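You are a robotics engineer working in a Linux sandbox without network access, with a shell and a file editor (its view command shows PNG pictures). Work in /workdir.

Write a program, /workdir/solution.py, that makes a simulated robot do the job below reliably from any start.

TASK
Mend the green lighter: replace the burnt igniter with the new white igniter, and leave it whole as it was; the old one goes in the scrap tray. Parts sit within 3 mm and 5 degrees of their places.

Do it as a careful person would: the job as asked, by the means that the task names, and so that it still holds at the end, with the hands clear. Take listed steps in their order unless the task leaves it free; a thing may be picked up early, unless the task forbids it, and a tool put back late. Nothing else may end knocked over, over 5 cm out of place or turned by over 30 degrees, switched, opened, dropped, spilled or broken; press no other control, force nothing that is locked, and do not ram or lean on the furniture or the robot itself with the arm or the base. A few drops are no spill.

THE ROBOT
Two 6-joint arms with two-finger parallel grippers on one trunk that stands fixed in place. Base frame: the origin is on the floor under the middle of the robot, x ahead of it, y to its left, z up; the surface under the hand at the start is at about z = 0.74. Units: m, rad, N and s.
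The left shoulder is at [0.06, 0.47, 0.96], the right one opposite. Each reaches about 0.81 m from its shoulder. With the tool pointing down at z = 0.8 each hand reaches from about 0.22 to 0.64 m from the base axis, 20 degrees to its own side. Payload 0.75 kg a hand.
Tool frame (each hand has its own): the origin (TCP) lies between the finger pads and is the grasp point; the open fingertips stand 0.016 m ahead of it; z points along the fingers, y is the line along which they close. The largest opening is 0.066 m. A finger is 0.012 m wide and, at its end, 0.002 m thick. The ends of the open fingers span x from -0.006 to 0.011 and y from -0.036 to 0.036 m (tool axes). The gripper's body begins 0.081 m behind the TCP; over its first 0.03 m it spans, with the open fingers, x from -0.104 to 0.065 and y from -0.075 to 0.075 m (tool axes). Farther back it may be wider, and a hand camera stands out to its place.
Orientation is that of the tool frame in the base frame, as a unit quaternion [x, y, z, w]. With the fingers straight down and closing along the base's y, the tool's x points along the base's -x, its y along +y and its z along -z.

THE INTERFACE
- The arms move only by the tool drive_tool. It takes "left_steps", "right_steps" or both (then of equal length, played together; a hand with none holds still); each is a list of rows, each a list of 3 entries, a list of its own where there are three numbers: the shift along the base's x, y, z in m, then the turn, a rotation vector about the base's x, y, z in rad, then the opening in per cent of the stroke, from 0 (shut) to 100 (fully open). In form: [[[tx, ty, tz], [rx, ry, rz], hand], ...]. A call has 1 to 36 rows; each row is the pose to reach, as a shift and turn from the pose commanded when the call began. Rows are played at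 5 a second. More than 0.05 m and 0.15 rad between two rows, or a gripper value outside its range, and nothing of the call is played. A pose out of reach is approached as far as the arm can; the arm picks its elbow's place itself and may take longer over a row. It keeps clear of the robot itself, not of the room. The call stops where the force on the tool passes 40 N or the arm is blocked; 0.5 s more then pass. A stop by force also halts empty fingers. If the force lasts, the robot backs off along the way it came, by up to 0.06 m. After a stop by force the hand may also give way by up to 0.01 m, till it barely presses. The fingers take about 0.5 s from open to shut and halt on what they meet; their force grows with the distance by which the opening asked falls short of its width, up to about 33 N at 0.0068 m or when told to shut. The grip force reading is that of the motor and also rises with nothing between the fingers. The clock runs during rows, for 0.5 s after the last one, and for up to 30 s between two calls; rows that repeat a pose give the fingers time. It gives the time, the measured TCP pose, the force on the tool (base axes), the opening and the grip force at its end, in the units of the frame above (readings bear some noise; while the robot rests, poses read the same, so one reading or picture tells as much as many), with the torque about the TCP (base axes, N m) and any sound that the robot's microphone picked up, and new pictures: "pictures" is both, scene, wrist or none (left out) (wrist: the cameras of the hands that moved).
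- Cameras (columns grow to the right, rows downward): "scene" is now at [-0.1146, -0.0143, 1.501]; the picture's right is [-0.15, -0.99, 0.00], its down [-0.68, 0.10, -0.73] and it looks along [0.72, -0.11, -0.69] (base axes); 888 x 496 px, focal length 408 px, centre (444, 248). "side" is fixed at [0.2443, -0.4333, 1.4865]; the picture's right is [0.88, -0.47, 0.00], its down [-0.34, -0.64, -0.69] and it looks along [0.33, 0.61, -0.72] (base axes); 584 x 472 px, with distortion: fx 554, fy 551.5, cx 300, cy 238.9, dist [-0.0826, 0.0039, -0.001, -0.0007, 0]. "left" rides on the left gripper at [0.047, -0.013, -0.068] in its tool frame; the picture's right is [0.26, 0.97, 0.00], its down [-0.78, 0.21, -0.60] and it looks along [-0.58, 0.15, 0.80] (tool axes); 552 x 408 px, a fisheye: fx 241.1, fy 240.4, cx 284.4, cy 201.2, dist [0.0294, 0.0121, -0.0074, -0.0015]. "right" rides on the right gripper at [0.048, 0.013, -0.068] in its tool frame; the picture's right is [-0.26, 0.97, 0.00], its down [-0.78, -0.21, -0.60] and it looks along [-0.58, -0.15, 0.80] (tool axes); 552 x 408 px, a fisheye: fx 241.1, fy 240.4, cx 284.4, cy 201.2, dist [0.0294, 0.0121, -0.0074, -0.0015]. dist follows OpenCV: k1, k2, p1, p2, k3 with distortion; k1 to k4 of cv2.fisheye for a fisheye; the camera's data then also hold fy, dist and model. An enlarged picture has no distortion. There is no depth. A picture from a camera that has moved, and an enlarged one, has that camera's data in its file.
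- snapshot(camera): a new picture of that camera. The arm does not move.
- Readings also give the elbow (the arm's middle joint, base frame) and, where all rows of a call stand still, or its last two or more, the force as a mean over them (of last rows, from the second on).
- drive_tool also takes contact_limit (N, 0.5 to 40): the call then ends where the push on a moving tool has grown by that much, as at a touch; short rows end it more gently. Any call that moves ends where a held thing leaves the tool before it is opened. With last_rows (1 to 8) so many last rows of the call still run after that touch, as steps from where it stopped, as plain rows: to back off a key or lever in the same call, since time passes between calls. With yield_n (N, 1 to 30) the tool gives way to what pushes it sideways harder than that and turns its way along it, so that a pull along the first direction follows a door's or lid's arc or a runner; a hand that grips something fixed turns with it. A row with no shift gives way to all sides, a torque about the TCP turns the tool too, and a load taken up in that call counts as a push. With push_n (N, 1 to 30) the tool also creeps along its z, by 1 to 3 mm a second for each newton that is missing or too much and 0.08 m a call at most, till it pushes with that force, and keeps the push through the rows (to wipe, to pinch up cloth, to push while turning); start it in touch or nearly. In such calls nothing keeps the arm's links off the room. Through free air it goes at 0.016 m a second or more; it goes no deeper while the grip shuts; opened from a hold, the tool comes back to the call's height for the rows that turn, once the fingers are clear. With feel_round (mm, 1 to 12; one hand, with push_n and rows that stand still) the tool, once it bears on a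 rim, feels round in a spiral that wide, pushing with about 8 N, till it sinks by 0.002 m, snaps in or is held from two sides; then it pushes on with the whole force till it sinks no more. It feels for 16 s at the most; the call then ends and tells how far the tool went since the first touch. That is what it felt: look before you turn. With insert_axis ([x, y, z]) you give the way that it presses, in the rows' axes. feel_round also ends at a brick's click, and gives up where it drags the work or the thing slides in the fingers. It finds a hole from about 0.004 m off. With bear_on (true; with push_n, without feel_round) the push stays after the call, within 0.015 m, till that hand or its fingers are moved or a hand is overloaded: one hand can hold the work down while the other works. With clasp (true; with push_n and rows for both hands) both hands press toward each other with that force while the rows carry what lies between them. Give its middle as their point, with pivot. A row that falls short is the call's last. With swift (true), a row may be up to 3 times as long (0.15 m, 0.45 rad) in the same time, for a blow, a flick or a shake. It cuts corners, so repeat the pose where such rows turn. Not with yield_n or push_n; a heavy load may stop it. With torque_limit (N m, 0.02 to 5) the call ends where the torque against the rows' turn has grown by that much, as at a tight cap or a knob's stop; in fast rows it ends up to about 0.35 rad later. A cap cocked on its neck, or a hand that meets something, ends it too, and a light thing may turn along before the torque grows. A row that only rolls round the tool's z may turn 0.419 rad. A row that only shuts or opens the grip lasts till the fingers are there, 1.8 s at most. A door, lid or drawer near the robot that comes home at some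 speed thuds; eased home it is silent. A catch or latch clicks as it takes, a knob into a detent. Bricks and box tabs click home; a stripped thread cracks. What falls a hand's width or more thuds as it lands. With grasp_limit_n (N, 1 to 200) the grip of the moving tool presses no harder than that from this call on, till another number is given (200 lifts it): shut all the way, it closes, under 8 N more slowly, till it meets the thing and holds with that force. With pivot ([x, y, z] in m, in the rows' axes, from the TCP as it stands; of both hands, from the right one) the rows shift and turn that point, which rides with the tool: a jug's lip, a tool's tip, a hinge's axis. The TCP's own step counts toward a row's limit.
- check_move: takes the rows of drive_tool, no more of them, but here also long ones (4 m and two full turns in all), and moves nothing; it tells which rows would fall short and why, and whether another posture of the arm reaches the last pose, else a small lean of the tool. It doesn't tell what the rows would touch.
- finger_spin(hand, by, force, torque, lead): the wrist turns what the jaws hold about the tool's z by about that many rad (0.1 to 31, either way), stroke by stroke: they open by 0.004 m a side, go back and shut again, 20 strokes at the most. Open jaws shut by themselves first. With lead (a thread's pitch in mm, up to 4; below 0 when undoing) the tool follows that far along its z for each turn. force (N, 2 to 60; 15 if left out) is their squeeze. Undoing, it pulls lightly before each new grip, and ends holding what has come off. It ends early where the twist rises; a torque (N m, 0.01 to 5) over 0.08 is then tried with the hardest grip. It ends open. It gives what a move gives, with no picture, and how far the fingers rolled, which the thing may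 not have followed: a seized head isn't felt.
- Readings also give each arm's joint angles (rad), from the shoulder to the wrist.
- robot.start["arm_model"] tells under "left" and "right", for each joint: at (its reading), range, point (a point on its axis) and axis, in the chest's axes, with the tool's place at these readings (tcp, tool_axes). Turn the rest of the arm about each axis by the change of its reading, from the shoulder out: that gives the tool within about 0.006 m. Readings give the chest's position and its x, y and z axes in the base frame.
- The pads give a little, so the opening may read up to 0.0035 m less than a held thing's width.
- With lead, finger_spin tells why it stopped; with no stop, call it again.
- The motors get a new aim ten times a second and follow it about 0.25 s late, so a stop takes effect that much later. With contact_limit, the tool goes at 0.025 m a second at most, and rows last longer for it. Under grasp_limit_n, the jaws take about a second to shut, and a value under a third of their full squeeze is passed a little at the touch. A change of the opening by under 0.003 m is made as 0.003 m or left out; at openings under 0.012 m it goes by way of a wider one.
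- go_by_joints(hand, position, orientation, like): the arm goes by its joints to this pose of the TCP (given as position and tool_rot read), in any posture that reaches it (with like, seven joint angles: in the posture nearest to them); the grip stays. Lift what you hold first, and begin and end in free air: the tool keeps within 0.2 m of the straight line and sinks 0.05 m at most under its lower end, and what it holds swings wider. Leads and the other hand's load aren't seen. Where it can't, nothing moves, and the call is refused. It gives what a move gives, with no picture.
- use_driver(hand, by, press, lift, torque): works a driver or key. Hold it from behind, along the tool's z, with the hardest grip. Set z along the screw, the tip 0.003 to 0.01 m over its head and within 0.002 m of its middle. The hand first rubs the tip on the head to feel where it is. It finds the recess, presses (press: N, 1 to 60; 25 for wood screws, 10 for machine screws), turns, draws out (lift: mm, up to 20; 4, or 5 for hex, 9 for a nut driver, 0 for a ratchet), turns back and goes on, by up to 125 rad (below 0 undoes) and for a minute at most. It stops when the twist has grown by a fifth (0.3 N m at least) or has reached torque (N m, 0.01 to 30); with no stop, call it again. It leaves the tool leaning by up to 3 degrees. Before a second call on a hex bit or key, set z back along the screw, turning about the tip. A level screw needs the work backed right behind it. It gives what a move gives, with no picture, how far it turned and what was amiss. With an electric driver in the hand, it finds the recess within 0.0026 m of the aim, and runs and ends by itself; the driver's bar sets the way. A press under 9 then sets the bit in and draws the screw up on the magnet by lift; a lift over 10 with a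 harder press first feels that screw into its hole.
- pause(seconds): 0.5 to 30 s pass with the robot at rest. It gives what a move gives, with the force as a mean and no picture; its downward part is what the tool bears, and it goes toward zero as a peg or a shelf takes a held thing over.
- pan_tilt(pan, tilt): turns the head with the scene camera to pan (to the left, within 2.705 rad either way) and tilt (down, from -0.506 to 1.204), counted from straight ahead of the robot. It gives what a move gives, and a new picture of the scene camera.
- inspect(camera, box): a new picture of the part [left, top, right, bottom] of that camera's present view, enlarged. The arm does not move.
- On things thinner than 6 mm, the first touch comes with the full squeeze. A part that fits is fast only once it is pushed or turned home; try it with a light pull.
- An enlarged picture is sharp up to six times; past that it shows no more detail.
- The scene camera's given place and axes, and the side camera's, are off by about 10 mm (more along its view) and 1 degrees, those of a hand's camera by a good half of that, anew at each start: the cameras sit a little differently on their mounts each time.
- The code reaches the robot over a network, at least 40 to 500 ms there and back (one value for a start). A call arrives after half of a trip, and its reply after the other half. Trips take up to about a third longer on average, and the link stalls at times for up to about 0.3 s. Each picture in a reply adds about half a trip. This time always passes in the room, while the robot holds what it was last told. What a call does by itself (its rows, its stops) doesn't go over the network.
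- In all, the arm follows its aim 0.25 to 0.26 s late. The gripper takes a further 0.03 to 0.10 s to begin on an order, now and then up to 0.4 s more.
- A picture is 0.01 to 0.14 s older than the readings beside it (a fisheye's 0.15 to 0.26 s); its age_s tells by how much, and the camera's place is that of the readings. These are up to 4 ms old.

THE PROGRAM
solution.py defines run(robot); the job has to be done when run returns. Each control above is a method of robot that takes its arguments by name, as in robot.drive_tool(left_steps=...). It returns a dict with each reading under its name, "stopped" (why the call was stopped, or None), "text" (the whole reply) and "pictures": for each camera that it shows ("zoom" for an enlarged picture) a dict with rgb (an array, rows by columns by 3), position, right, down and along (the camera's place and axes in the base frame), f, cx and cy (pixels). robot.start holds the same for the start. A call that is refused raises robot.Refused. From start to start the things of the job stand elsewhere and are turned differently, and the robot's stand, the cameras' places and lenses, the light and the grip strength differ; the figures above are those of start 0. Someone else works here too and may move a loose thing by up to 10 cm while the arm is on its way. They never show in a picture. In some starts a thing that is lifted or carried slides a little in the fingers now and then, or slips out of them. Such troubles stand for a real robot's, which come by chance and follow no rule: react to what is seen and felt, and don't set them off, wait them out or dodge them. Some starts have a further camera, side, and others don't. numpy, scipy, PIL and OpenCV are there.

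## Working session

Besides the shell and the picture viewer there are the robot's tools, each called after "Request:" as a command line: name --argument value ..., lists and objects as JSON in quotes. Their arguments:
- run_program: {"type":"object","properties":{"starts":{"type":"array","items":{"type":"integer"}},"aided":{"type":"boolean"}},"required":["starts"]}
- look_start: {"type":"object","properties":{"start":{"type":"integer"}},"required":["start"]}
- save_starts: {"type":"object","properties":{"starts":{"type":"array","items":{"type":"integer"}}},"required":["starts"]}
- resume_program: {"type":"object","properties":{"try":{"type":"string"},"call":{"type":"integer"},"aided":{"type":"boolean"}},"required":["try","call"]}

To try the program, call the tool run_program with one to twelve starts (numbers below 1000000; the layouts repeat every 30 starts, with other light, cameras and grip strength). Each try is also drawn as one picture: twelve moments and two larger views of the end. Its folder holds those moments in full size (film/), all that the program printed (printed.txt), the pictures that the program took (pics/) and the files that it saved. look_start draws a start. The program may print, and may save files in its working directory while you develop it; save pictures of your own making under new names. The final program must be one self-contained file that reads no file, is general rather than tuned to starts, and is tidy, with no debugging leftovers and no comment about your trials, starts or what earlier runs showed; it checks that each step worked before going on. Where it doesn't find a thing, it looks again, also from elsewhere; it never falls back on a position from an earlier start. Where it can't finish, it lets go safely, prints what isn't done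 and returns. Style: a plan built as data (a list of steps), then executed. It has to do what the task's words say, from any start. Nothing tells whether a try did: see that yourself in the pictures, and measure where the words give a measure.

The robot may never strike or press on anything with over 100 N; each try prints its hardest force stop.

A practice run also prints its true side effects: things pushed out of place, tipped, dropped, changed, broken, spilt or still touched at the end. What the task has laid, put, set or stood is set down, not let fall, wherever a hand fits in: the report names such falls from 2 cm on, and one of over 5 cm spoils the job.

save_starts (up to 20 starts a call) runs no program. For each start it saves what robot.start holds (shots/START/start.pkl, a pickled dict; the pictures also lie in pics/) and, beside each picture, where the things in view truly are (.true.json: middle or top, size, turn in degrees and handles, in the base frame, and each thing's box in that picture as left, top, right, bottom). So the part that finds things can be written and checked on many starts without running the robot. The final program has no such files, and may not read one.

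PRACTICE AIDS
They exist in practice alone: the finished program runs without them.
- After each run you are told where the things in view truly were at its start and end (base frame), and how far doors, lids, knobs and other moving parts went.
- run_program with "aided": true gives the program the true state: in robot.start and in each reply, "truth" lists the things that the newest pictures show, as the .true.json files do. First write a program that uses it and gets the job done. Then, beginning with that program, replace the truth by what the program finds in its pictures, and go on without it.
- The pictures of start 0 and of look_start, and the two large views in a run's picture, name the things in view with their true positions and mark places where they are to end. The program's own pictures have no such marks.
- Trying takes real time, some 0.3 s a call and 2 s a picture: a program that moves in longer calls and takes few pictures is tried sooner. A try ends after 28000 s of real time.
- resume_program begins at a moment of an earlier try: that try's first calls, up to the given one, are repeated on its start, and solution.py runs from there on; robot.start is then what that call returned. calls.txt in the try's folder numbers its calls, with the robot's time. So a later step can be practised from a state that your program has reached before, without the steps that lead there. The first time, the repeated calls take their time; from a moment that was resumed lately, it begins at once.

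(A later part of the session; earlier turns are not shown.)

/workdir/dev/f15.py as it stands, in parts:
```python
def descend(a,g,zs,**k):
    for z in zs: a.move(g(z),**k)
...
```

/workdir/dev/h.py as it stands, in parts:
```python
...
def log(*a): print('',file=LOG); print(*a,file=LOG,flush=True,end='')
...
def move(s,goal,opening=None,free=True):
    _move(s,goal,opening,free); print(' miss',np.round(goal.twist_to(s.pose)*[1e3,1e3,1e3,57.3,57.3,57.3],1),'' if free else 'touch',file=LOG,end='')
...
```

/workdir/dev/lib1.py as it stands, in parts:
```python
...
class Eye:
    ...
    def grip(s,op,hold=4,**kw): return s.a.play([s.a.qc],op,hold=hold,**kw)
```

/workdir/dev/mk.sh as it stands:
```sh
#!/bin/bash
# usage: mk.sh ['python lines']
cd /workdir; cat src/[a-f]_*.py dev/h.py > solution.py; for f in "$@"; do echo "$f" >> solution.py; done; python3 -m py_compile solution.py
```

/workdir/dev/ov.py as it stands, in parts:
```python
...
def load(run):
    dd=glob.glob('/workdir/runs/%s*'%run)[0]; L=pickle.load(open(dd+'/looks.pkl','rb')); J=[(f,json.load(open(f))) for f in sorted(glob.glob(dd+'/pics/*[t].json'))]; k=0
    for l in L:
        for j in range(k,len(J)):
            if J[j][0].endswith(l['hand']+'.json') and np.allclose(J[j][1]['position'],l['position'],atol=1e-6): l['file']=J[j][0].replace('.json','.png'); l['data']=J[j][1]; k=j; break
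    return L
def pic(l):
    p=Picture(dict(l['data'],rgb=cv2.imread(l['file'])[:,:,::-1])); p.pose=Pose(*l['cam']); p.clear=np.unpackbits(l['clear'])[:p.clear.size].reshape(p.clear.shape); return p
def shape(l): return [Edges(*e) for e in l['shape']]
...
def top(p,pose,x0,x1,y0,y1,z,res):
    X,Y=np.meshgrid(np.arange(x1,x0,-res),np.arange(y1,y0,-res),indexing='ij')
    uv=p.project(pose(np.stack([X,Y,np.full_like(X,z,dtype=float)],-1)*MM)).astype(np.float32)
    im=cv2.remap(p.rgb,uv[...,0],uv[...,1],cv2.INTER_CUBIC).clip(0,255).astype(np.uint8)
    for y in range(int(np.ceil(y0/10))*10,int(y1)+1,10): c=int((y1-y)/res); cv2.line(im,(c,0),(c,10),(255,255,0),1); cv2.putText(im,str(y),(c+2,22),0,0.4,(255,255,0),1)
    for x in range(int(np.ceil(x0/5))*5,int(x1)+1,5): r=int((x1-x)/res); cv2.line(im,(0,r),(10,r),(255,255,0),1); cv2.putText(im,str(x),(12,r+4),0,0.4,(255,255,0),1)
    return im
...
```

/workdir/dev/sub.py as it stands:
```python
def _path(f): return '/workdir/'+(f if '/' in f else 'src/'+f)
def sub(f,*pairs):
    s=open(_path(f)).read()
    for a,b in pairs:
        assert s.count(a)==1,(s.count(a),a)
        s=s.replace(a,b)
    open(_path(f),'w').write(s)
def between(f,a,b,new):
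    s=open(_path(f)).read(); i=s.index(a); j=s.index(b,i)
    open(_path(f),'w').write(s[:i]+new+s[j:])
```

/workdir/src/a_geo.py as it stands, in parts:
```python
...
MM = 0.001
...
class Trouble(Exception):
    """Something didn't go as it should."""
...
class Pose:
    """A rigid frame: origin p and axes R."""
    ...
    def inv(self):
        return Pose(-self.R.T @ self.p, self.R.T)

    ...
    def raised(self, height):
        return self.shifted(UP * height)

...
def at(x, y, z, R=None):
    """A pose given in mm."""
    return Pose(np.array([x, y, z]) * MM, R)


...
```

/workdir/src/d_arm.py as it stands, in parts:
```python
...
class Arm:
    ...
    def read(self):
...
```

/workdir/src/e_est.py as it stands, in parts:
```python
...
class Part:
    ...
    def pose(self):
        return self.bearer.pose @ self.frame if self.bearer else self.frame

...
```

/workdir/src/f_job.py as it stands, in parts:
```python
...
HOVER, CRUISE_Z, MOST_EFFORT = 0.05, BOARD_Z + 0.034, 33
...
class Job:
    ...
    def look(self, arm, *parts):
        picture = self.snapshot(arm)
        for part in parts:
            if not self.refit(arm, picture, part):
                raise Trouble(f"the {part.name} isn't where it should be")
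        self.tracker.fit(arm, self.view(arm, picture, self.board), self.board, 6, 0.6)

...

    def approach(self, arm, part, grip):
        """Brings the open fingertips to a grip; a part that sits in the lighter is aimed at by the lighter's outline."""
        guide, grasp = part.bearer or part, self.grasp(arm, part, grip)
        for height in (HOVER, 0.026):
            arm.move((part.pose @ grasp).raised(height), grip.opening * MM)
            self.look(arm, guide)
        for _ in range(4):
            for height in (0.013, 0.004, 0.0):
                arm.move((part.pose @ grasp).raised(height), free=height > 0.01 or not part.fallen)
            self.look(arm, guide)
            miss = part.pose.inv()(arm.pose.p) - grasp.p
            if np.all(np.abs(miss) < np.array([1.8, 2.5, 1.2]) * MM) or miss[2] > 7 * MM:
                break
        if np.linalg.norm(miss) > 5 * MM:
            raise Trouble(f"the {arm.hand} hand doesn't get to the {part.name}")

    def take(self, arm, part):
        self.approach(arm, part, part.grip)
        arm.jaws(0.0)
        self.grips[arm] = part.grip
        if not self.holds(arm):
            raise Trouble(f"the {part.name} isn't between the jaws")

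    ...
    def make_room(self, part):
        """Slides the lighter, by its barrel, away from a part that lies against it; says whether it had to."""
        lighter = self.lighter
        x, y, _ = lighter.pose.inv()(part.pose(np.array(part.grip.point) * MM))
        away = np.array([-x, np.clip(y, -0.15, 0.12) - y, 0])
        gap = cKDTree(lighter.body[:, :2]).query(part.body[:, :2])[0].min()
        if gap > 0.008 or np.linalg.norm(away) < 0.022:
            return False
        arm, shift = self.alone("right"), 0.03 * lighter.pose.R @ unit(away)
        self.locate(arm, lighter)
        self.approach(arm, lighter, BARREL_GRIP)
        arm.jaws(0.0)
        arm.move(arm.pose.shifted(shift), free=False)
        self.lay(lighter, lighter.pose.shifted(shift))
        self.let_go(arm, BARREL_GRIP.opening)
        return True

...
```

```bash
cd /workdir && cat > dev/mover.py <<'E'
import re,sys,glob,numpy as np
for f in sorted(glob.glob('runs/0[4-9]*/log.txt')+glob.glob('runs/[1-9]*/log.txt')):
    last={}; step=None
    for l in open(f):
        m=re.match(r'=== (\d+)',l)
        if m: step=int(m[1])
        if 'TRUTH' in l:
            for n,p,y,t in re.findall(r'([a-z][a-z ]{7}[a-z ]) \[([-\d ]+)\] y(-?\d+) t(\d+)',l):
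                p=np.array(p.split(),int)
                active={'green cas':(0,1,2,3,4,9,10,11),'red trigg':(0,1,5,8,11),'white ign':(0,7,11),'scrap tra':(),'green lig':(0,1,11),'burnt ign':(0,1,6)}
                if n in active and n in last and np.linalg.norm(p-last[n][0])>14 and step not in active[n]: print(f,step,n,last[n],p,y,t)
                last[n]=(p,y)
E
python3 dev/mover.py | head -40; grep -H -A1 "seek \(cover\|trigger\|new\)" runs/05[34789]*/log.txt | grep "seek" | awk '{print $1,$3,$4,$5,$6,$7,$8,$9,$10}' | grep -v None | cut -c1-130 | head -70
```

```text
runs/054_start7/log.txt 3 red trigg (array([369, -47, 767]), '-96') [371 137 753] -91 0
runs/054_start7/log.txt 3 green lig (array([364, -71, 759]), '-96') [368 112 749] -91 0
runs/060_start16/log.txt 9 white ign (array([382,   8, 755]), '-90') [374  22 755] -89 0
runs/060_start16/log.txt 9 green lig (array([377, -56, 749]), '-90') [369 -41 749] -89 0
runs/060_start16/log.txt 9 red trigg (array([379, -30, 754]), '-90') [372 -16 753] -90 0
runs/061_start16/log.txt 9 white ign (array([378,  13, 755]), '-96') [357  11 755] -79 0
runs/062_start16/log.txt 9 white ign (array([374,  19, 755]), '-95') [350   4 755] -95 0
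runs/062_start16/log.txt 9 red trigg (array([368, -19, 753]), '-95') [343 -34 754] -95 0
runs/062_start16/log.txt 9 green lig (array([363, -44, 749]), '-95') [339 -59 749] -95 0
runs/062_start16/log.txt 9 white ign (array([350,   4, 755]), '-95') [326  -7 755] -95 0
runs/062_start16/log.txt 9 red trigg (array([343, -34, 754]), '-95') [320 -44 753] -95 0
runs/062_start16/log.txt 9 green lig (array([339, -59, 749]), '-95') [315 -69 749] -95 0
runs/053_start3/log.txt: new igniter 0.74 [487.9 316.2 751.0][0.0 0.0 3.8]
runs/053_start5/log.txt: new igniter 0.63 [494.9 285.9 751.0][0.0 0.0 4.4]
runs/053_start6/log.txt: new igniter 0.75 [479.1 304.7 751.0][0.0 0.0 3.7]
runs/053_start7/log.txt: new igniter 0.74 [473.3 284.9 751.0][0.0 0.0 4.2]
runs/053_start8/log.txt: new igniter 0.71 [483.5 274.3 751.0][0.0 0.0 4.6]
runs/053_start9/log.txt: new igniter 0.66 [500.7 315.6 751.0][0.0 0.0 9.0]
runs/054_start3/log.txt: new igniter 0.74 [486.6 317.5 751.0][0.0 0.0 3.8]
runs/054_start3/log.txt: new igniter 0.74 [488.8 285.5 751.0][0.0 0.0 2.6]
runs/054_start3/log.txt: trigger 0.92 [370.4 -255.2 734.0][0.0 0.0 0.0] 
runs/054_start3/log.txt: cover 0.98 [370.3 139.3 727.0][0.0 0.0 -1.3] 
runs/054_start5/log.txt: new igniter 0.67 [496.4 285.9 751.0][0.0 0.0 4.4]
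runs/054_start5/log.txt: new igniter 0.58 [483.4 284.1 751.0][0.0 0.0 -7.8]
runs/054_start5/log.txt: trigger 0.88 [368.7 -255.7 734.0][0.0 0.0 0.0] 
runs/054_start5/log.txt: cover 0.98 [371.9 142.6 727.0][0.0 0.0 1.3] 
runs/054_start6/log.txt: new igniter 0.74 [479.1 304.7 751.0][0.0 0.0 3.7]
runs/054_start6/log.txt: new igniter 0.56 [486.0 287.0 751.0][0.0 0.0 -7.8]
runs/054_start6/log.txt: trigger 0.89 [368.9 -255.4 734.0][0.0 0.0 0.0] 
runs/054_start6/log.txt: cover 0.99 [371.1 152.6 727.0][0.0 0.0 -1.3] 
runs/054_start7/log.txt: new igniter 0.73 [473.3 284.8 751.0][0.0 0.0 4.2]
runs/054_start7/log.txt: cover 0.96 [368.8 116.0 727.0][0.0 0.0 -1.3] 
runs/054_start8/log.txt: new igniter 0.71 [483.5 274.3 751.0][0.0 0.0 4.6]
runs/054_start8/log.txt: new igniter 0.55 [483.4 283.8 751.0][0.0 0.0 -7.8]
runs/054_start8/log.txt: trigger 0.90 [367.7 -252.9 734.0][0.0 0.0 0.0] 
runs/054_start8/log.txt: trigger 0.91 [336.5 -306.5 734.0][0.0 0.0 0.0] 
runs/054_start8/log.txt: cover 0.98 [371.6 154.3 727.0][0.0 0.0 1.3] 
runs/054_start9/log.txt: new igniter 0.64 [500.7 317.2 751.0][0.0 0.0 9.0]
runs/054_start9/log.txt: new igniter 0.49 [491.0 288.5 751.0][0.0 0.0 -7.8]
runs/054_start9/log.txt: new igniter 0.58 [490.6 288.4 751.0][0.0 0.0 -2.6]
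runs/054_start9/log.txt: trigger 0.79 [368.4 -252.8 734.0][0.0 0.0 0.0] 
runs/054_start9/log.txt: trigger 0.75 [369.0 -253.3 734.0][0.0 0.0 0.0] 
runs/054_start9/log.txt: trigger 0.76 [370.8 -252.5 734.0][0.0 0.0 0.0] 
runs/054_start9/log.txt: trigger 0.71 [370.9 -253.6 734.0][0.0 0.0 3.3] 
runs/057_start9/log.txt: trigger 0.53 [370.0 -253.7 734.0][0.0 0.0 3.3] 
runs/057_start9/log.txt: trigger 0.86 [368.5 -253.6 734.0][0.0 0.0 0.0] 
runs/058_start9/log.txt: trigger 0.52 [370.0 -253.7 734.0][0.0 0.0 3.3] 
runs/058_start9/log.txt: trigger 0.85 [367.7 -253.6 734.0][0.0 0.0 0.0] 
runs/059_start10/log.txt: new igniter 0.77 [474.3 263.4 751.0][0.0 0.0 3.5]
runs/059_start10/log.txt: new igniter 0.89 [484.0 292.2 751.0][0.0 0.0 0.0]
runs/059_start10/log.txt: trigger 0.91 [367.9 -245.4 734.0][0.0 0.0 0.0] 
runs/059_start10/log.txt: cover 0.98 [372.6 153.1 727.0][0.0 0.0 1.3] 
runs/059_start11/log.txt: new igniter 0.72 [519.7 283.2 751.0][0.0 0.0 -3.8]
runs/059_start11/log.txt: new igniter 0.81 [492.3 286.3 751.0][0.0 0.0 0.0]
runs/059_start11/log.txt: trigger 0.76 [368.7 -244.1 734.0][0.0 0.0 0.0] 
runs/059_start11/log.txt: cover 0.98 [372.7 155.2 727.0][0.0 0.0 1.3] 
runs/059_start12/log.txt: new igniter 0.81 [466.2 280.4 751.0][0.0 0.0 0.0]
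runs/059_start12/log.txt: new igniter 0.88 [484.6 280.8 751.0][0.0 0.0 0.0]
runs/059_start12/log.txt: trigger 0.84 [367.6 -257.0 734.0][0.0 0.0 0.0] 
runs/059_start12/log.txt: cover 0.99 [373.5 143.4 727.0][0.0 0.0 1.3] 
runs/059_start13/log.txt: new igniter 0.75 [523.7 290.9 751.0][0.0 0.0 0.0]
runs/059_start13/log.txt: new igniter 0.92 [481.7 283.2 751.0][0.0 0.0 0.0]
runs/059_start13/log.txt: trigger 0.92 [368.9 -245.0 734.0][0.0 0.0 0.0] 
runs/059_start13/log.txt: cover 0.98 [372.7 152.8 727.0][0.0 0.0 1.3] 
runs/059_start14/log.txt: new igniter 0.78 [459.3 276.6 751.0][0.0 0.0 -3.4]
runs/059_start14/log.txt: new igniter 0.90 [482.5 285.1 751.0][0.0 0.0 0.0]
runs/059_start14/log.txt: trigger 0.89 [369.0 -254.1 734.0][0.0 0.0 0.0] 
runs/059_start14/log.txt: cover 0.98 [372.1 145.4 727.0][0.0 0.0 1.3] 
runs/059_start15/log.txt: new igniter 0.74 [506.6 306.5 751.0][0.0 0.0 0.0]
runs/059_start15/log.txt: new igniter 0.88 [486.8 281.8 751.0][0.0 0.0 0.0]
runs/059_start15/log.txt: trigger 0.88 [368.0 -255.7 734.0][0.0 0.0 0.0] 
runs/059_start15/log.txt: cover 0.98 [373.9 143.4 727.0][0.0 0.0 1.3] 
```

```bash
cd /workdir && python3 - <<'E'
exec(open('dev/sub.py').read())
between('f_job.py','    def approach(','    def take(','''    def descend(self, arm, part, grasp):
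        """Lowers the open fingertips round a part, over again till they are true; says whether they got there."""
        for _ in range(4):
            for height in (0.013, 0.004, 0.0):
                arm.move((part.pose @ grasp).raised(height), free=height > 0.01 or not part.fallen)
            self.look(arm, part.bearer or part)
            miss = part.pose.inv()(arm.pose.p) - grasp.p
            if np.all(np.abs(miss) < np.array([1.8, 2.5, 1.2]) * MM) or miss[2] > 5 * MM:
                break
        return np.linalg.norm(miss) < 5 * MM

    def approach(self, arm, part, grip):
        """Brings the open fingertips to a grip, off centre if something is in the way of one of them."""
        grasp, play = self.grasp(arm, part, grip), (grip.opening - grip.width) / 2 - 2.5
        for height in (HOVER, 0.026):
            arm.move((part.pose @ grasp).raised(height), grip.opening * MM)
            self.look(arm, part.bearer or part)
        if not any(self.descend(arm, part, at(x, 0, 0) @ grasp) for x in (0, -play, play)):
            raise Trouble(f"the {arm.hand} hand doesn't get to the {part.name}")

''')
sub('f_job.py',("0.03 * lighter.pose.R","0.045 * lighter.pose.R"))
E
bash dev/mk.sh "RESUME=('060_start16',9)" 'SLIP={(9,4):0.5}' && echo ok
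```

```text
ok
```

Request:
resume_program --try "060_start16" --call 429 --aided true

```text
start 16: the program ran to its end; ended at 701 s after 215 calls; force stops 0; side effects: none; picture: runs/063_start16/film.png
truly, at the start (base frame, m): white igniter middle [0.485, 0.285, 0.757], turned -90.0 degrees; green case cover middle [0.572, 0.202, 0.771], turned -90.0 degrees; nose collar middle [0.565, 0.116, 0.764], turned 88.0 degrees; scrap tray top [0.485, -0.135, 0.755], turned -90.0 degrees; scrap tray middle [0.485, -0.135, 0.762], turned -90.0 degrees; gas lighter board middle [0.555, 0.12, 0.745], turned -90.0 degrees; green lighter middle [0.572, 0.146, 0.76], turned -90.0 degrees
truly, at the end (base frame, m): gas tank middle [0.564, 0.252, 0.763], turned -90.0 degrees; white igniter middle [0.576, 0.208, 0.766], turned -90.0 degrees; red trigger middle [0.573, 0.169, 0.764], turned -90.0 degrees; green case cover middle [0.571, 0.2, 0.771], turned -90.0 degrees; nose collar middle [0.564, 0.114, 0.764], turned -180.0 degrees; burnt igniter middle [0.487, -0.132, 0.761], turned -90.0 degrees; scrap tray top [0.485, -0.135, 0.755], turned -90.0 degrees; scrap tray middle [0.485, -0.135, 0.762], turned -90.0 degrees; green lighter middle [0.571, 0.144, 0.76], turned -90.0 degrees; gas lighter board middle [0.555, 0.12, 0.745], turned -90.0 degrees
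TROUBLE 9 call 450 dropped on purpose
TROUBLE 9 call 486 the cover isn't where it should be
TROUBLE 10 call 568 the collar isn't where it should be
MENDED
9@429 f10 10@551 f8 11@618 12@643 cpu 12
```

```bash
cd /workdir && awk '/### SLIP/{c++} c>=1' runs/063_start16/log.txt | cut -c1-200 | grep -v "board r" | awk '/#473/{c++} c>=1' | head -60;  grep -B28 -A22 "TROUBLE the collar" runs/063_start16/log.txt | cut -c1-200| grep -v "board r"; grep TRUTH runs/063_start16/log.txt | grep -o "green [cl][ai][^|]*" | head -20
```

```text
  #473 t521 L n10 tip[385.9 158.2 837.1] F[-6 6 2] w65.9  e[-9 20 -21 30 -3 -34] miss [-6.8 4.8 -11.4 1.3 1.3 -0.2] 
    seek cover 0.96 [368.8 46.9 727.0][0.0 0.0 -6.3]
    fit[23] #474 L cover r4 ok 0.97 n160 chi2 d[0.3 1.2 6.7 -0.9 3.9 1.0] tipd[0.1 0.0 -0.4] [369.1 48.2 733.2][-1.0 3.9 -5.3]
  #475 t524 L n5 tip[375.4 71.8 799.7] F[-8 8 2] w65.9  e[-7 19 -22 39 4 -33] miss [1.2 1.6 -1.4 0.2 -0.3 -0.0] 
    fit[24] #476 L cover r4 ok 0.94 n173 chi2 d[-0.7 -0.7 0.1 0.7 4.1 0.1] tipd[-0.2 0.1 -0.3] [368.2 47.7 733.0][-0.6 8.0 -5.2]
  #477 t525 L n2 tip[376.3 69.3 776.6] F[-8 7 1] w65.9  e[-14 17 -16 46 3 -43] miss [1.8 -0.2 -0.1 0.1 -0.2 0.1] 
    fit[26] #478 L cover r4 ok 0.98 n180 chi3 d[-1.2 -0.1 1.0 -0.1 3.7 -0.1] tipd[0.1 0.1 -0.5] [367.0 47.7 733.4][-0.8 11.8 -5.3]
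  #479 t526 L n2 tip[375.1 68.2 763.9] F[-9 7 2] w65.9  e[-12 17 -19 32 7 -38] miss [0.5 -1.3 0.3 -0.4 0.2 0.4] 
  #480 t527 L n2 tip[374.2 69.0 755.5] F[-6 6 4] w65.9  e[-6 18 -18 28 0 -35] miss [-0.5 -0.5 0.8 -0.2 0.1 -0.1] touch
  #481 t528 L n2 tip[374.5 68.5 755.2] F[-5 6 8] w65.9  e[-7 25 -16 27 -6 -35] miss [-0.2 -1.0 4.5 -0.3 -0.0 -0.3] touch
    fit[28] #482 L cover r4 ok 1.00 n184 chi1 d[-0.2 0.0 0.3 -0.1 1.6 0.0] tipd[0.0 0.0 -0.1] [367.0 47.7 733.7][-1.0 13.3 -5.3]
  #483 t529 L n2 tip[375.9 69.3 765.1] F[-2 1 -6] w65.9  e[-12 -26 -19 32 6 -27] miss [1.0 -0.3 1.5 -0.3 -0.4 -0.3] 
  #484 t530 L n2 tip[374.7 69.9 754.5] F[-4 4 4] w65.9  e[-5 18 -17 33 0 -27] miss [-0.2 0.3 -0.0 -0.1 0.1 -0.3] touch
  #485 t531 L n2 tip[375.9 68.6 754.1] F[-4 6 9] w65.9  e[-5 25 -17 26 1 -26] miss [1.0 -1.0 3.5 -0.5 -0.1 0.1] touch
    fit[30] #486 L cover r4 NO 0.43 n79 chi1 d[0.0 -0.0 0.0 -0.0 0.0 0.0] tipd[0.0 0.0 0.0] 
    fit[31] #486 L cover r11 NO 0.43 n79 chi0 d[0.0 -0.0 0.0 -0.0 0.0 0.0] tipd[0.0 0.0 0.0] 
    fit[32] #486 L cover r24 NO 0.43 n80 chi0 d[0.0 -0.0 0.0 -0.0 0.0 0.0] tipd[0.0 0.0 0.0] 
   TRUTH gas tank [325 52 753] y-95 t4 | white ign [334 7 755] y-95 t0 | red trigg [327 -32 754] y-95 t0 | green cas [374 108 746] y-94 t0 | nose coll [309 -161 752] y-5 t90 | burnt ign [487 -132 761]
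!!! TROUBLE the cover isn't where it should be
  #487 t533 L n5 tip[376.3 68.5 754.1] F[-3 5 9] w65.9  e[-4 24 -16 26 1 -26]
  #488 t534 L n2 tip[377.9 66.6 770.3] F[9 -8 -5] w65.9  e[-4 -20 -17 28 8 -23] miss [1.6 -1.9 4.2 -0.6 -0.5 -0.1] touch
  #489 t535 L n2 tip[376.4 67.0 795.2] F[4 -3 -6] w65.9  e[-5 -23 -21 26 9 -17] miss [0.1 -1.6 2.2 -0.6 -0.4 -0.3] 
=== 9 close the cover (call 489)
  #490 t536 L n5 tip[378.0 148.9 846.3] F[9 -6 -3] w65.9  e[-10 -19 -2 39 -7 -35] miss [-0.1 2.0 2.1 0.4 0.3 0.2] 
    seek cover 0.96 [371.9 49.6 727.0][0.0 0.0 -3.8]
    fit[34] #491 L cover r4 ok 0.99 n183 chi0 d[0.7 -1.0 -1.3 0.5 -3.4 -0.7] tipd[-0.0 0.1 0.0] [372.5 48.8 725.8][0.7 -3.4 -4.5]
  #492 t540 L n10 tip[331.9 338.3 906.0] F[6 -2 -3] w65.9  e[-6 -2 -4 22 -1 -22] miss [1.9 -1.7 6.0 -0.9 -1.4 -0.1] 
  #493 t543 R n12 tip[320.7 -30.2 827.9] F[-7 -9 1] w65.9  e[-11 26 -4 55 -17 -62] miss [-5.1 -4.1 -14.6 -2.3 0.9 0.5] 
    seek lighter 0.88 [323.4 -57.2 740.0][0.0 0.0 -3.8]
    fit[36] #494 R lighter r4 ok 0.96 n159 chi1 d[-0.1 -1.2 1.1 -0.1 0.1 -1.2] tipd[0.3 0.3 -1.1] [323.8 -58.1 740.0][-0.0 0.0 -4.9]
  #495 t545 R n5 tip[316.0 -102.6 802.4] F[6 8 -5] w24.6  e[-17 -3 10 101 -19 -113] miss [2.7 -1.3 5.4 -0.3 -0.7 -0.6] 
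    fit[37] #496 R lighter r4 ok 0.99 n87 chi1 d[-0.2 -1.4 -1.0 -0.0 0.0 -0.1] tipd[0.2 0.5 1.0] [323.9 -58.9 740.0][0.0 0.0 -5.0]
  #497 t547 R n3 tip[312.1 -105.1 768.4] F[2 2 4] w24.6  e[-17 35 1 102 -9 -114] miss [-1.0 -3.0 -4.6 -0.5 -0.0 -0.2] 
    fit[39] #498 R lighter r4 ok 0.98 n57 chi1 d[0.2 0.2 -0.5 -0.0 0.0 0.0] tipd[-0.0 0.0 0.5] [323.9 -58.6 740.0][0.0 0.0 -5.1]
  #499 t548 R n2 tip[313.2 -104.6 758.9] F[-6 -5 4] w24.6  e[-17 39 -17 112 -3 -128] miss [0.1 -2.8 -1.1 -0.4 -0.2 -0.5] 
  #500 t549 R n2 tip[315.1 -103.1 751.7] F[-2 -3 4] w24.6  e[-14 41 -16 112 -1 -122] miss [2.0 -1.3 0.7 -0.0 -0.5 -0.1] 
  #501 t550 R n2 tip[313.5 -103.0 746.1] F[-5 -6 4] w24.6  e[-11 38 -16 116 3 -128] miss [0.3 -1.2 -0.9 -0.2 -0.0 -0.2] 
    fit[41] #502 R lighter r4 ok 0.98 n45 chi0 d[-0.0 0.3 0.0 0.0 0.0 -0.2] tipd[-0.0 -0.1 -0.0] [323.8 -58.4 740.0][0.0 0.0 -5.3]
  #503 t552 R n5 tip[313.6 -102.4 745.9] F[-2 -3 3] w9.7  e[-12 37 -13 121 3 -135]
  #504 t553 R n3 tip[270.8 -110.7 750.7] F[6 6 -6] w9.7  e[-11 12 -7 168 -2 -183] miss [1.8 -2.2 4.8 -0.3 -0.5 -0.4] touch
  #505 t555 R n5 tip[269.8 -110.7 751.2] F[3 3 -6] w24.6  e[-15 15 -7 191 -2 -206]
  #506 t556 R n2 tip[273.4 -110.9 769.4] F[2 4 -6] w24.6  e[-15 12 -8 166 0 -184] miss [3.6 -0.2 6.1 -0.0 -0.8 -0.7] touch
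  #507 t557 R n2 tip[271.9 -109.1 800.5] F[-1 -2 -7] w24.6  e[-16 11 -5 147 -18 -163] miss [2.1 1.6 7.5 0.1 -0.3 -0.2] 
  #508 t559 R n10 tip[337.3 -284.0 910.1] F[0 1 -7] w24.6  e[-11 8 1 35 -3 -60] miss [7.3 16.0 10.1 5.1 -2.3 1.4] 
  #509 t562 L n10 tip[373.3 148.0 826.8] F[-7 5 2] w65.9  e[-6 13 -15 31 -1 -31] miss [-2.8 0.3 -12.9 1.2 1.2 0.1] 
    seek cover 0.98 [371.9 48.5 727.0][0.0 0.0 -3.8]
    fit[44] #510 L cover r4 ok 0.99 n168 chi0 d[0.2 0.4 -1.5 0.5 -1.8 -0.7] tipd[-0.1 -0.2 0.2] [372.0 48.7 725.7][0.6 -1.8 -4.5]
  #511 t564 L n5 tip[375.4 73.5 793.9] F[-6 7 3] w65.9  e[-3 15 -17 43 -7 -40] miss [0.5 3.1 -0.6 0.5 0.1 0.1] 
    fit[45] #512 L cover r4 ok 0.99 n183 chi0 d[-0.5 0.0 0.4 -0.2 1.2 0.0] tipd[-0.0 0.1 -0.2] [371.4 48.9 726.0][0.3 -0.6 -4.5]
  #513 t566 L n2 tip[375.8 70.7 769.7] F[-6 6 4] w65.9  e[-8 10 -14 41 -6 -39] miss [0.8 0.2 -1.1 -0.1 0.1 0.0] 
    fit[47] #514 L cover r4 ok 0.99 n183 chi0 d[0.1 -0.0 0.1 -0.1 0.4 0.0] tipd[0.0 0.0 -0.0] [371.8 48.8 726.3][0.2 -0.2 -4.4]
  #515 t567 L n2 tip[376.2 71.6 756.6] F[-6 7 4] w65.9  e[-9 10 -12 54 -4 -58] miss [1.0 1.1 -1.3 0.4 -0.0 0.5] 
  #516 t568 L n2 tip[375.5 70.4 748.4] F[-6 5 4] w65.9  e[-9 9 -11 49 -4 -52] miss [0.3 -0.1 -0.5 0.0 -0.0 0.1] touch
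  #517 t569 L n2 tip[375.4 70.1 746.4] F[-4 4 4] w65.9  e[-9 14 -12 49 -6 -49] miss [0.2 -0.4 1.5 -0.1 -0.1 -0.1] touch
    fit[49] #518 L cover r4 ok 0.99 n183 chi0 d[-0.1 -0.0 0.0 -0.0 0.2 -0.0] tipd[0.0 0.0 -0.0] [371.7 48.7 726.3][0.2 -0.1 -4.5]
  #519 t570 L n2 tip[377.4 67.7 761.6] F[5 -6 -6] w65.9  e[-10 -29 -11 34 8 -36] miss [2.2 -2.8 3.5 -0.7 -0.7 0.1] 
  #520 t571 L n2 tip[375.7 69.8 750.3] F[0 -1 3] w65.9  e[-10 18 -17 33 10 -33] miss [0.5 -0.6 1.3 -0.4 -0.5 0.0] touch
  #521 t572 L n2 tip[374.5 71.6 745.3] F[-6 6 4] w65.9  e[-9 17 -22 39 6 -41] miss [-0.7 1.2 0.2 0.1 -0.0 0.1] touch
    fit[51] #522 L cover r4 ok 0.99 n183 chi0 d[0.2 -0.1 -0.0 0.0 0.1 0.0] tipd[-0.0 0.0 0.0] [371.9 48.6 726.5][0.1 0.1 -4.4]
  #523 t574 L n5 tip[375.3 71.7 745.1] F[-6 5 2] w49.7  e[-9 16 -18 48 3 -48]
   force 10
=== 10 push the collar home (call 551)
  #552 t604 L n5 tip[292.0 31.2 860.4] F[5 -11 -3] w65.9  e[-14 -29 12 60 -25 -60] miss [3.5 -0.5 7.4 0.0 -1.0 0.7] 
    seek lighter 0.97 [286.1 -67.5 740.0][0.0 0.0 -3.8]
    fit[65] #553 L lighter r4 ok 0.99 n183 chi1 d[-2.0 -0.5 0.4 -0.0 -0.0 -1.0] tipd[0.3 0.3 -0.4] [284.5 -67.7 740.0][0.0 -0.0 -4.8]
  #554 t606 L n5 tip[287.9 -13.7 791.5] F[-5 9 2] w65.9  e[-5 10 -13 47 -12 -46] miss [-0.3 2.1 -5.5 0.0 0.2 0.1] 
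    fit[66] #555 L lighter r4 ok 0.99 n183 chi1 d[0.8 -0.9 -0.7 0.1 0.0 -0.0] tipd[-0.2 0.1 0.7] [285.1 -68.6 740.0][0.0 -0.0 -4.8]
  #556 t607 L n2 tip[288.5 -16.9 771.7] F[-4 8 3] w65.9  e[-5 6 -6 50 -18 -57] miss [0.2 -0.2 -1.3 0.2 0.3 0.4] 
    fit[68] #557 L lighter r4 ok 0.99 n175 chi0 d[-0.1 0.4 -0.2 0.0 0.1 -0.0] tipd[-0.1 0.0 0.1] [284.4 -68.2 740.0][0.0 0.0 -4.8]
  #558 t608 L n2 tip[286.8 -15.5 758.6] F[2 -3 3] w65.9  e[-10 8 3 66 -12 -71] miss [-1.4 0.8 -1.4 0.4 -0.3 0.1] 
  #559 t609 L n2 tip[288.0 -16.0 751.7] F[-4 7 4] w65.9  e[-12 11 -12 62 -14 -65] miss [-0.1 0.3 0.7 0.0 -0.2 -0.1] 
  #560 t610 L n2 tip[289.0 -16.2 748.0] F[-3 6 4] w65.9  e[-12 12 -13 63 -10 -64] miss [0.9 0.1 1.0 -0.1 -0.3 0.0] 
    fit[70] #561 L lighter r4 ok 0.99 n153 chi0 d[0.3 0.3 -0.2 0.0 0.0 0.1] tipd[-0.0 -0.1 0.2] [284.6 -67.9 740.0][0.0 0.0 -4.8]
  #562 t612 L n5 tip[289.4 -16.9 748.2] F[-4 7 3] w49.1  e[-11 12 -12 60 -8 -62]
  #563 t615 R n10 tip[270.4 -110.3 793.2] F[-4 -7 2] w24.6  e[-12 32 -3 103 -16 -119] miss [-4.5 -8.1 -11.8 -2.8 0.7 0.1] 
    fit[72] #564 R lighter r4 ok 1.00 n59 chi1 d[-0.2 0.5 0.8 0.1 0.0 -0.5] tipd[0.0 -0.4 -0.7] [284.3 -67.8 740.0][0.0 0.0 -5.1]
  #565 t616 R n4 tip[271.5 -173.8 823.4] F[5 7 -4] w65.9  e[-26 8 20 137 -9 -165] miss [3.7 4.4 8.4 0.6 -1.2 -0.4] 
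    seek collar 0.48 [408.0 -192.7 740.0][0.0 0.0 -77.1]
  #567 t618 R n3 tip[267.8 -183.1 793.4] F[-1 0 2] w41.0  e[-23 41 16 147 -6 -171] miss [0.2 -3.2 -4.6 -0.7 0.1 -0.1] 
    fit[74] #568 R collar r4 NO 0.13 n11 chi1 d[-0.0 -0.0 0.0 0.0 -0.0 0.0] tipd[0.0 0.0 0.0] 
    fit[75] #568 R collar r11 NO 0.27 n23 chi1 d[-0.0 -0.0 0.0 0.0 -0.0 0.0] tipd[0.0 0.0 0.0] 
    fit[76] #568 R collar r24 NO 0.28 n24 chi1 d[-0.0 -0.0 0.0 0.0 -0.0 0.0] tipd[0.0 0.0 0.0] 
   TRUTH gas tank [287 42 752] y-95 t0 | white ign [294 -3 755] y-95 t0 | red trigg [287 -41 754] y-95 t0 | green cas [288 -11 760] y-95 t0 | nose coll [264 -161 752] y174 t90 | burnt ign [487 -132 76
!!! TROUBLE the collar isn't where it should be
  #569 t620 L n5 tip[290.1 -16.8 747.6] F[-3 6 3] w61.0  e[-11 9 -8 68 -10 -66]
  #570 t621 L n2 tip[291.9 -17.4 762.1] F[0 -2 -6] w61.0  e[-7 -32 -8 46 -11 -45] miss [1.7 -0.6 2.5 -0.4 0.0 -0.0] touch
  #571 t622 L n3 tip[290.9 -18.6 795.2] F[0 1 -6] w61.0  e[-3 -34 -9 43 -8 -41] miss [0.8 -1.8 2.2 -0.6 -0.0 -0.2] 
=== 10 push the collar home (call 571)
  #572 t624 R n8 tip[333.8 -288.0 911.7] F[-1 1 -6] w41.0  e[-7 6 5 35 -11 -55] miss [3.8 12.0 11.7 5.0 -1.9 1.8] 
  #573 t626 L n5 tip[290.6 29.3 856.2] F[5 -10 -5] w65.9  e[-13 -30 8 47 -8 -42] miss [0.2 -2.1 3.2 -0.4 -0.4 -0.3] 
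    seek lighter 0.97 [286.2 -69.7 740.0][0.0 0.0 -3.8]
    fit[78] #574 L lighter r4 ok 0.99 n183 chi1 d[-1.0 0.4 0.2 -0.0 0.0 -1.4] tipd[0.1 0.0 -0.2] [285.3 -69.3 740.0][0.0 -0.0 -5.2]
  #575 t628 L n5 tip[286.5 -16.2 793.1] F[-5 9 3] w65.9  e[-10 10 -10 53 -14 -57] miss [-2.9 1.3 -3.9 0.6 0.4 0.1] 
    fit[79] #576 L lighter r4 ok 0.99 n183 chi1 d[0.4 -0.6 -0.5 0.0 0.0 -0.1] tipd[-0.1 -0.0 0.5] [285.7 -70.0 740.0][0.0 -0.0 -5.3]
  #577 t630 L n2 tip[292.2 -18.2 774.2] F[-1 2 3] w65.9  e[-12 12 -10 52 -8 -53] miss [2.7 -0.1 1.2 -0.3 -0.3 0.2] 
    fit[81] #578 L lighter r4 ok 0.99 n181 chi0 d[0.1 0.1 0.1 0.0 0.0 0.0] tipd[-0.1 0.0 -0.1] [285.4 -69.8 740.0][0.0 0.0 -5.3]
  #579 t631 L n2 tip[290.0 -18.9 760.6] F[-5 9 3] w65.9  e[-8 11 -8 54 -8 -59] miss [0.5 -0.9 0.6 -0.1 -0.1 0.2] 
  #580 t632 L n2 tip[289.9 -17.0 750.4] F[-5 6 4] w65.9  e[-14 10 -8 66 -13 -67] miss [0.3 1.0 -0.6 0.4 -0.1 -0.0] 
  #581 t633 L n2 tip[290.0 -16.8 747.2] F[-4 6 4] w65.9  e[-14 12 -7 74 -17 -76] miss [0.4 1.2 0.2 0.4 -0.0 0.1] 
    fit[83] #582 L lighter r4 ok 1.00 n151 chi0 d[0.0 0.2 -0.0 0.0 0.0 0.0] tipd[-0.0 -0.0 0.0] [285.4 -69.6 740.0][0.0 0.0 -5.2]
  #583 t635 L n5 tip[290.4 -17.4 747.2] F[-5 7 4] w49.0  e[-14 11 -6 72 -15 -74]
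  #584 t637 R n10 tip[269.5 -114.9 794.4] F[-5 -7 3] w41.0  e[-10 40 -9 113 -23 -119] miss [-5.9 -11.0 -10.6 -3.0 0.5 0.3] 
green cas [393 115 756] y-86 t26 
green lig [363 -44 749] y-95 t0 
green cas [393 115 756] y-86 t26 
green lig [363 -44 749] y-95 t0 
green cas [374 108 746] y-94 t0 
green lig [322 -57 749] y-95 t0 
green cas [287 -9 761] y-95 t1 
green lig [282 -65 749] y-95 t1 
green cas [287 -9 760] y-95 t0 
green lig [282 -65 749] y-95 t0 
green cas [288 -11 760] y-95 t0 
green lig [283 -66 749] y-95 t0 
green cas [298 -11 760] y-96 t0 
green lig [292 -67 749] y-96 t0 
green cas [571 200 771] y-90 t0 
green lig [571 144 760] y-90 t0 
green cas [571 200 771] y-90 t0 
green lig [571 144 760] y-90 t0 
```

```bash
cd /workdir && grep -n "collar r\|seek collar" runs/063_start16/log.txt | tail -12 | cut -c1-170; ls runs/063_start16/pics | tail -70 | head -40 | tr '\n' ' '; cat dev/ov.py | head -30
```

```text
199:    seek collar 0.48 [408.0 -192.7 740.0][0.0 0.0 -77.1]
201:    fit[74] #568 R collar r4 NO 0.13 n11 chi1 d[-0.0 -0.0 0.0 0.0 -0.0 0.0] tipd[0.0 0.0 0.0] 
202:    fit[75] #568 R collar r11 NO 0.27 n23 chi1 d[-0.0 -0.0 0.0 0.0 -0.0 0.0] tipd[0.0 0.0 0.0] 
203:    fit[76] #568 R collar r24 NO 0.28 n24 chi1 d[-0.0 -0.0 0.0 0.0 -0.0 0.0] tipd[0.0 0.0 0.0] 
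231:    seek collar 0.89 [266.0 -164.7 740.0][0.0 0.0 -5.1]
233:    fit[87] #589 R collar r4 NO 0.52 n45 chi0 d[0.0 -0.0 0.0 0.0 0.0 -0.0] tipd[0.0 0.0 0.0] 
234:    fit[88] #589 R collar r11 ok 0.97 n83 chi3 d[-3.6 0.6 -1.7 -0.0 -0.1 0.1] tipd[0.5 0.3 1.7] [266.5 -164.1 739.9][-0.0 0.0 -5.3]
237:    fit[90] #591 R collar r4 ok 0.97 n83 chi0 d[0.2 -0.1 0.0 -0.0 -0.0 -0.3] tipd[0.0 0.0 -0.0] [266.4 -164.1 739.9][0.0 0.0 -5.6]
242:    fit[92] #595 R collar r4 ok 0.92 n79 chi0 d[0.3 0.0 -0.2 -0.0 0.0 0.0] tipd[-0.1 0.0 0.2] [266.7 -164.1 739.9][-0.0 0.0 -5.5]
551_right.json 551_right.png 559_left.json 559_left.png 561_left.json 561_left.png 563_left.json 563_left.png 567_left.json 567_left.png 572_left.json 572_left.png 574_left.json 574_left.png 579_left.json 579_left.png 582_left.json 582_left.png 585_left.json 585_left.png 590_left.json 590_left.png 604_left.json 604_left.png 606_left.json 606_left.png 608_left.json 608_left.png 612_left.json 612_left.png 615_right.json 615_right.png 617_right.json 617_right.png 619_right.json 619_right.png 625_left.json 625_left.png 627_left.json 627_left.png """python3 dev/ov.py run cols scale fit-idx...   (overlay of logged fits -> /tmp/m.png)"""
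import sys,glob,json,pickle
for f in sorted(glob.glob('/workdir/src/[a-f]_*.py')): exec(open(f).read())
np.set_printoptions(precision=4, suppress=True, linewidth=170)
def load(run):
    dd=glob.glob('/workdir/runs/%s*'%run)[0]; L=pickle.load(open(dd+'/looks.pkl','rb')); J=[(f,json.load(open(f))) for f in sorted(glob.glob(dd+'/pics/*[t].json'))]; k=0
    for l in L:
        for j in range(k,len(J)):
            if J[j][0].endswith(l['hand']+'.json') and np.allclose(J[j][1]['position'],l['position'],atol=1e-6): l['file']=J[j][0].replace('.json','.png'); l['data']=J[j][1]; k=j; break
    return L
def pic(l):
    p=Picture(dict(l['data'],rgb=cv2.imread(l['file'])[:,:,::-1])); p.pose=Pose(*l['cam']); p.clear=np.unpackbits(l['clear'])[:p.clear.size].reshape(p.clear.shape); return p
def shape(l): return [Edges(*e) for e in l['shape']]
def draw(p,sets,s=2,crop=True):
    im=cv2.resize(p.rgb.astype(np.uint8),None,fx=s,fy=s,interpolation=cv2.INTER_CUBIC); U=[]
    for shape,pose in sets:
        for e in shape:
            X,sl,off,f=p.measure(e,pose,2); U+=list(p.project(X))
            for u,o,ff in zip(p.project(X),off,f): cv2.circle(im,tuple(np.round(((u+0.5)*s-0.5)*8).astype(int).tolist()),8,(255,255,0) if ff and abs(o)<1 else (255,0,255),-1,cv2.LINE_AA,3)
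    if crop and U:
        a=(np.maximum(np.min(U,0)-40,0)*s).astype(int); b=((np.max(U,0)+40)*s).astype(int); im=im[a[1]:b[1],a[0]:b[0]]
    return np.ascontiguousarray(im)
def top(p,pose,x0,x1,y0,y1,z,res):
    X,Y=np.meshgrid(np.arange(x1,x0,-res),np.arange(y1,y0,-res),indexing='ij')
    uv=p.project(pose(np.stack([X,Y,np.full_like(X,z,dtype=float)],-1)*MM)).astype(np.float32)
    im=cv2.remap(p.rgb,uv[...,0],uv[...,1],cv2.INTER_CUBIC).clip(0,255).astype(np.uint8)
    for y in range(int(np.ceil(y0/10))*10,int(y1)+1,10): c=int((y1-y)/res); cv2.line(im,(c,0),(c,10),(255,255,0),1); cv2.putText(im,str(y),(c+2,22),0,0.4,(255,255,0),1)
    for x in range(int(np.ceil(x0/5))*5,int(x1)+1,5): r=int((x1-x)/res); cv2.line(im,(0,r),(10,r),(255,255,0),1); cv2.putText(im,str(x),(12,r+4),0,0.4,(255,255,0),1)
    return im
def sheet(ims,cols,out='/tmp/m.png'):
```

```bash
cd /workdir && python3 - <<'E'
import sys
src=open('dev/ov.py').read().split("if __name__")[0]
exec(src)
L=load('063_start16')
ims=[]
for i in (88,90):
    l=L[i]; p=pic(l); ims.append(top(p,Pose(*l['pose']),-22,22,-50,90,13,0.13))
l=L[88]; ims.append(cv2.imread(l['file'])[:,:,::-1].copy())
W=max(i.shape[1] for i in ims)
cv2.imwrite('/tmp/m.png',np.vstack([np.pad(i,((0,4),(0,W-i.shape[1]),(0,0))) for i in ims])[:,:,::-1])
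E
ls start0/pics; sed -n 30,50p dev/ov.py
```

```text
000_left.json
000_left.png
000_right.json
000_right.png
000_scene.json
000_scene.png
000_side.json
000_side.png
def sheet(ims,cols,out='/tmp/m.png'):
    h=max(i.shape[0] for i in ims); w=max(i.shape[1] for i in ims); ims=[np.pad(i,((0,h-i.shape[0]),(0,w-i.shape[1]),(0,0))) for i in ims]
    while len(ims)%cols: ims.append(ims[0]*0)
    cv2.imwrite(out,np.vstack([np.hstack(ims[i:i+cols]) for i in range(0,len(ims),cols)])[:,:,::-1])
if __name__=='__main__' and len(sys.argv)>4:
    L=load(sys.argv[1]); ims=[]
    for i in sys.argv[4:]:
        l=L[int(i.rstrip('f'))]; im=draw(pic(l),[(shape(l),Pose(*l['pose']))],float(sys.argv[3]),not i.endswith('f')); cv2.putText(im,i,(4,14),0,0.5,(0,255,255),1); ims.append(im)
    sheet(ims,int(sys.argv[2]))
```

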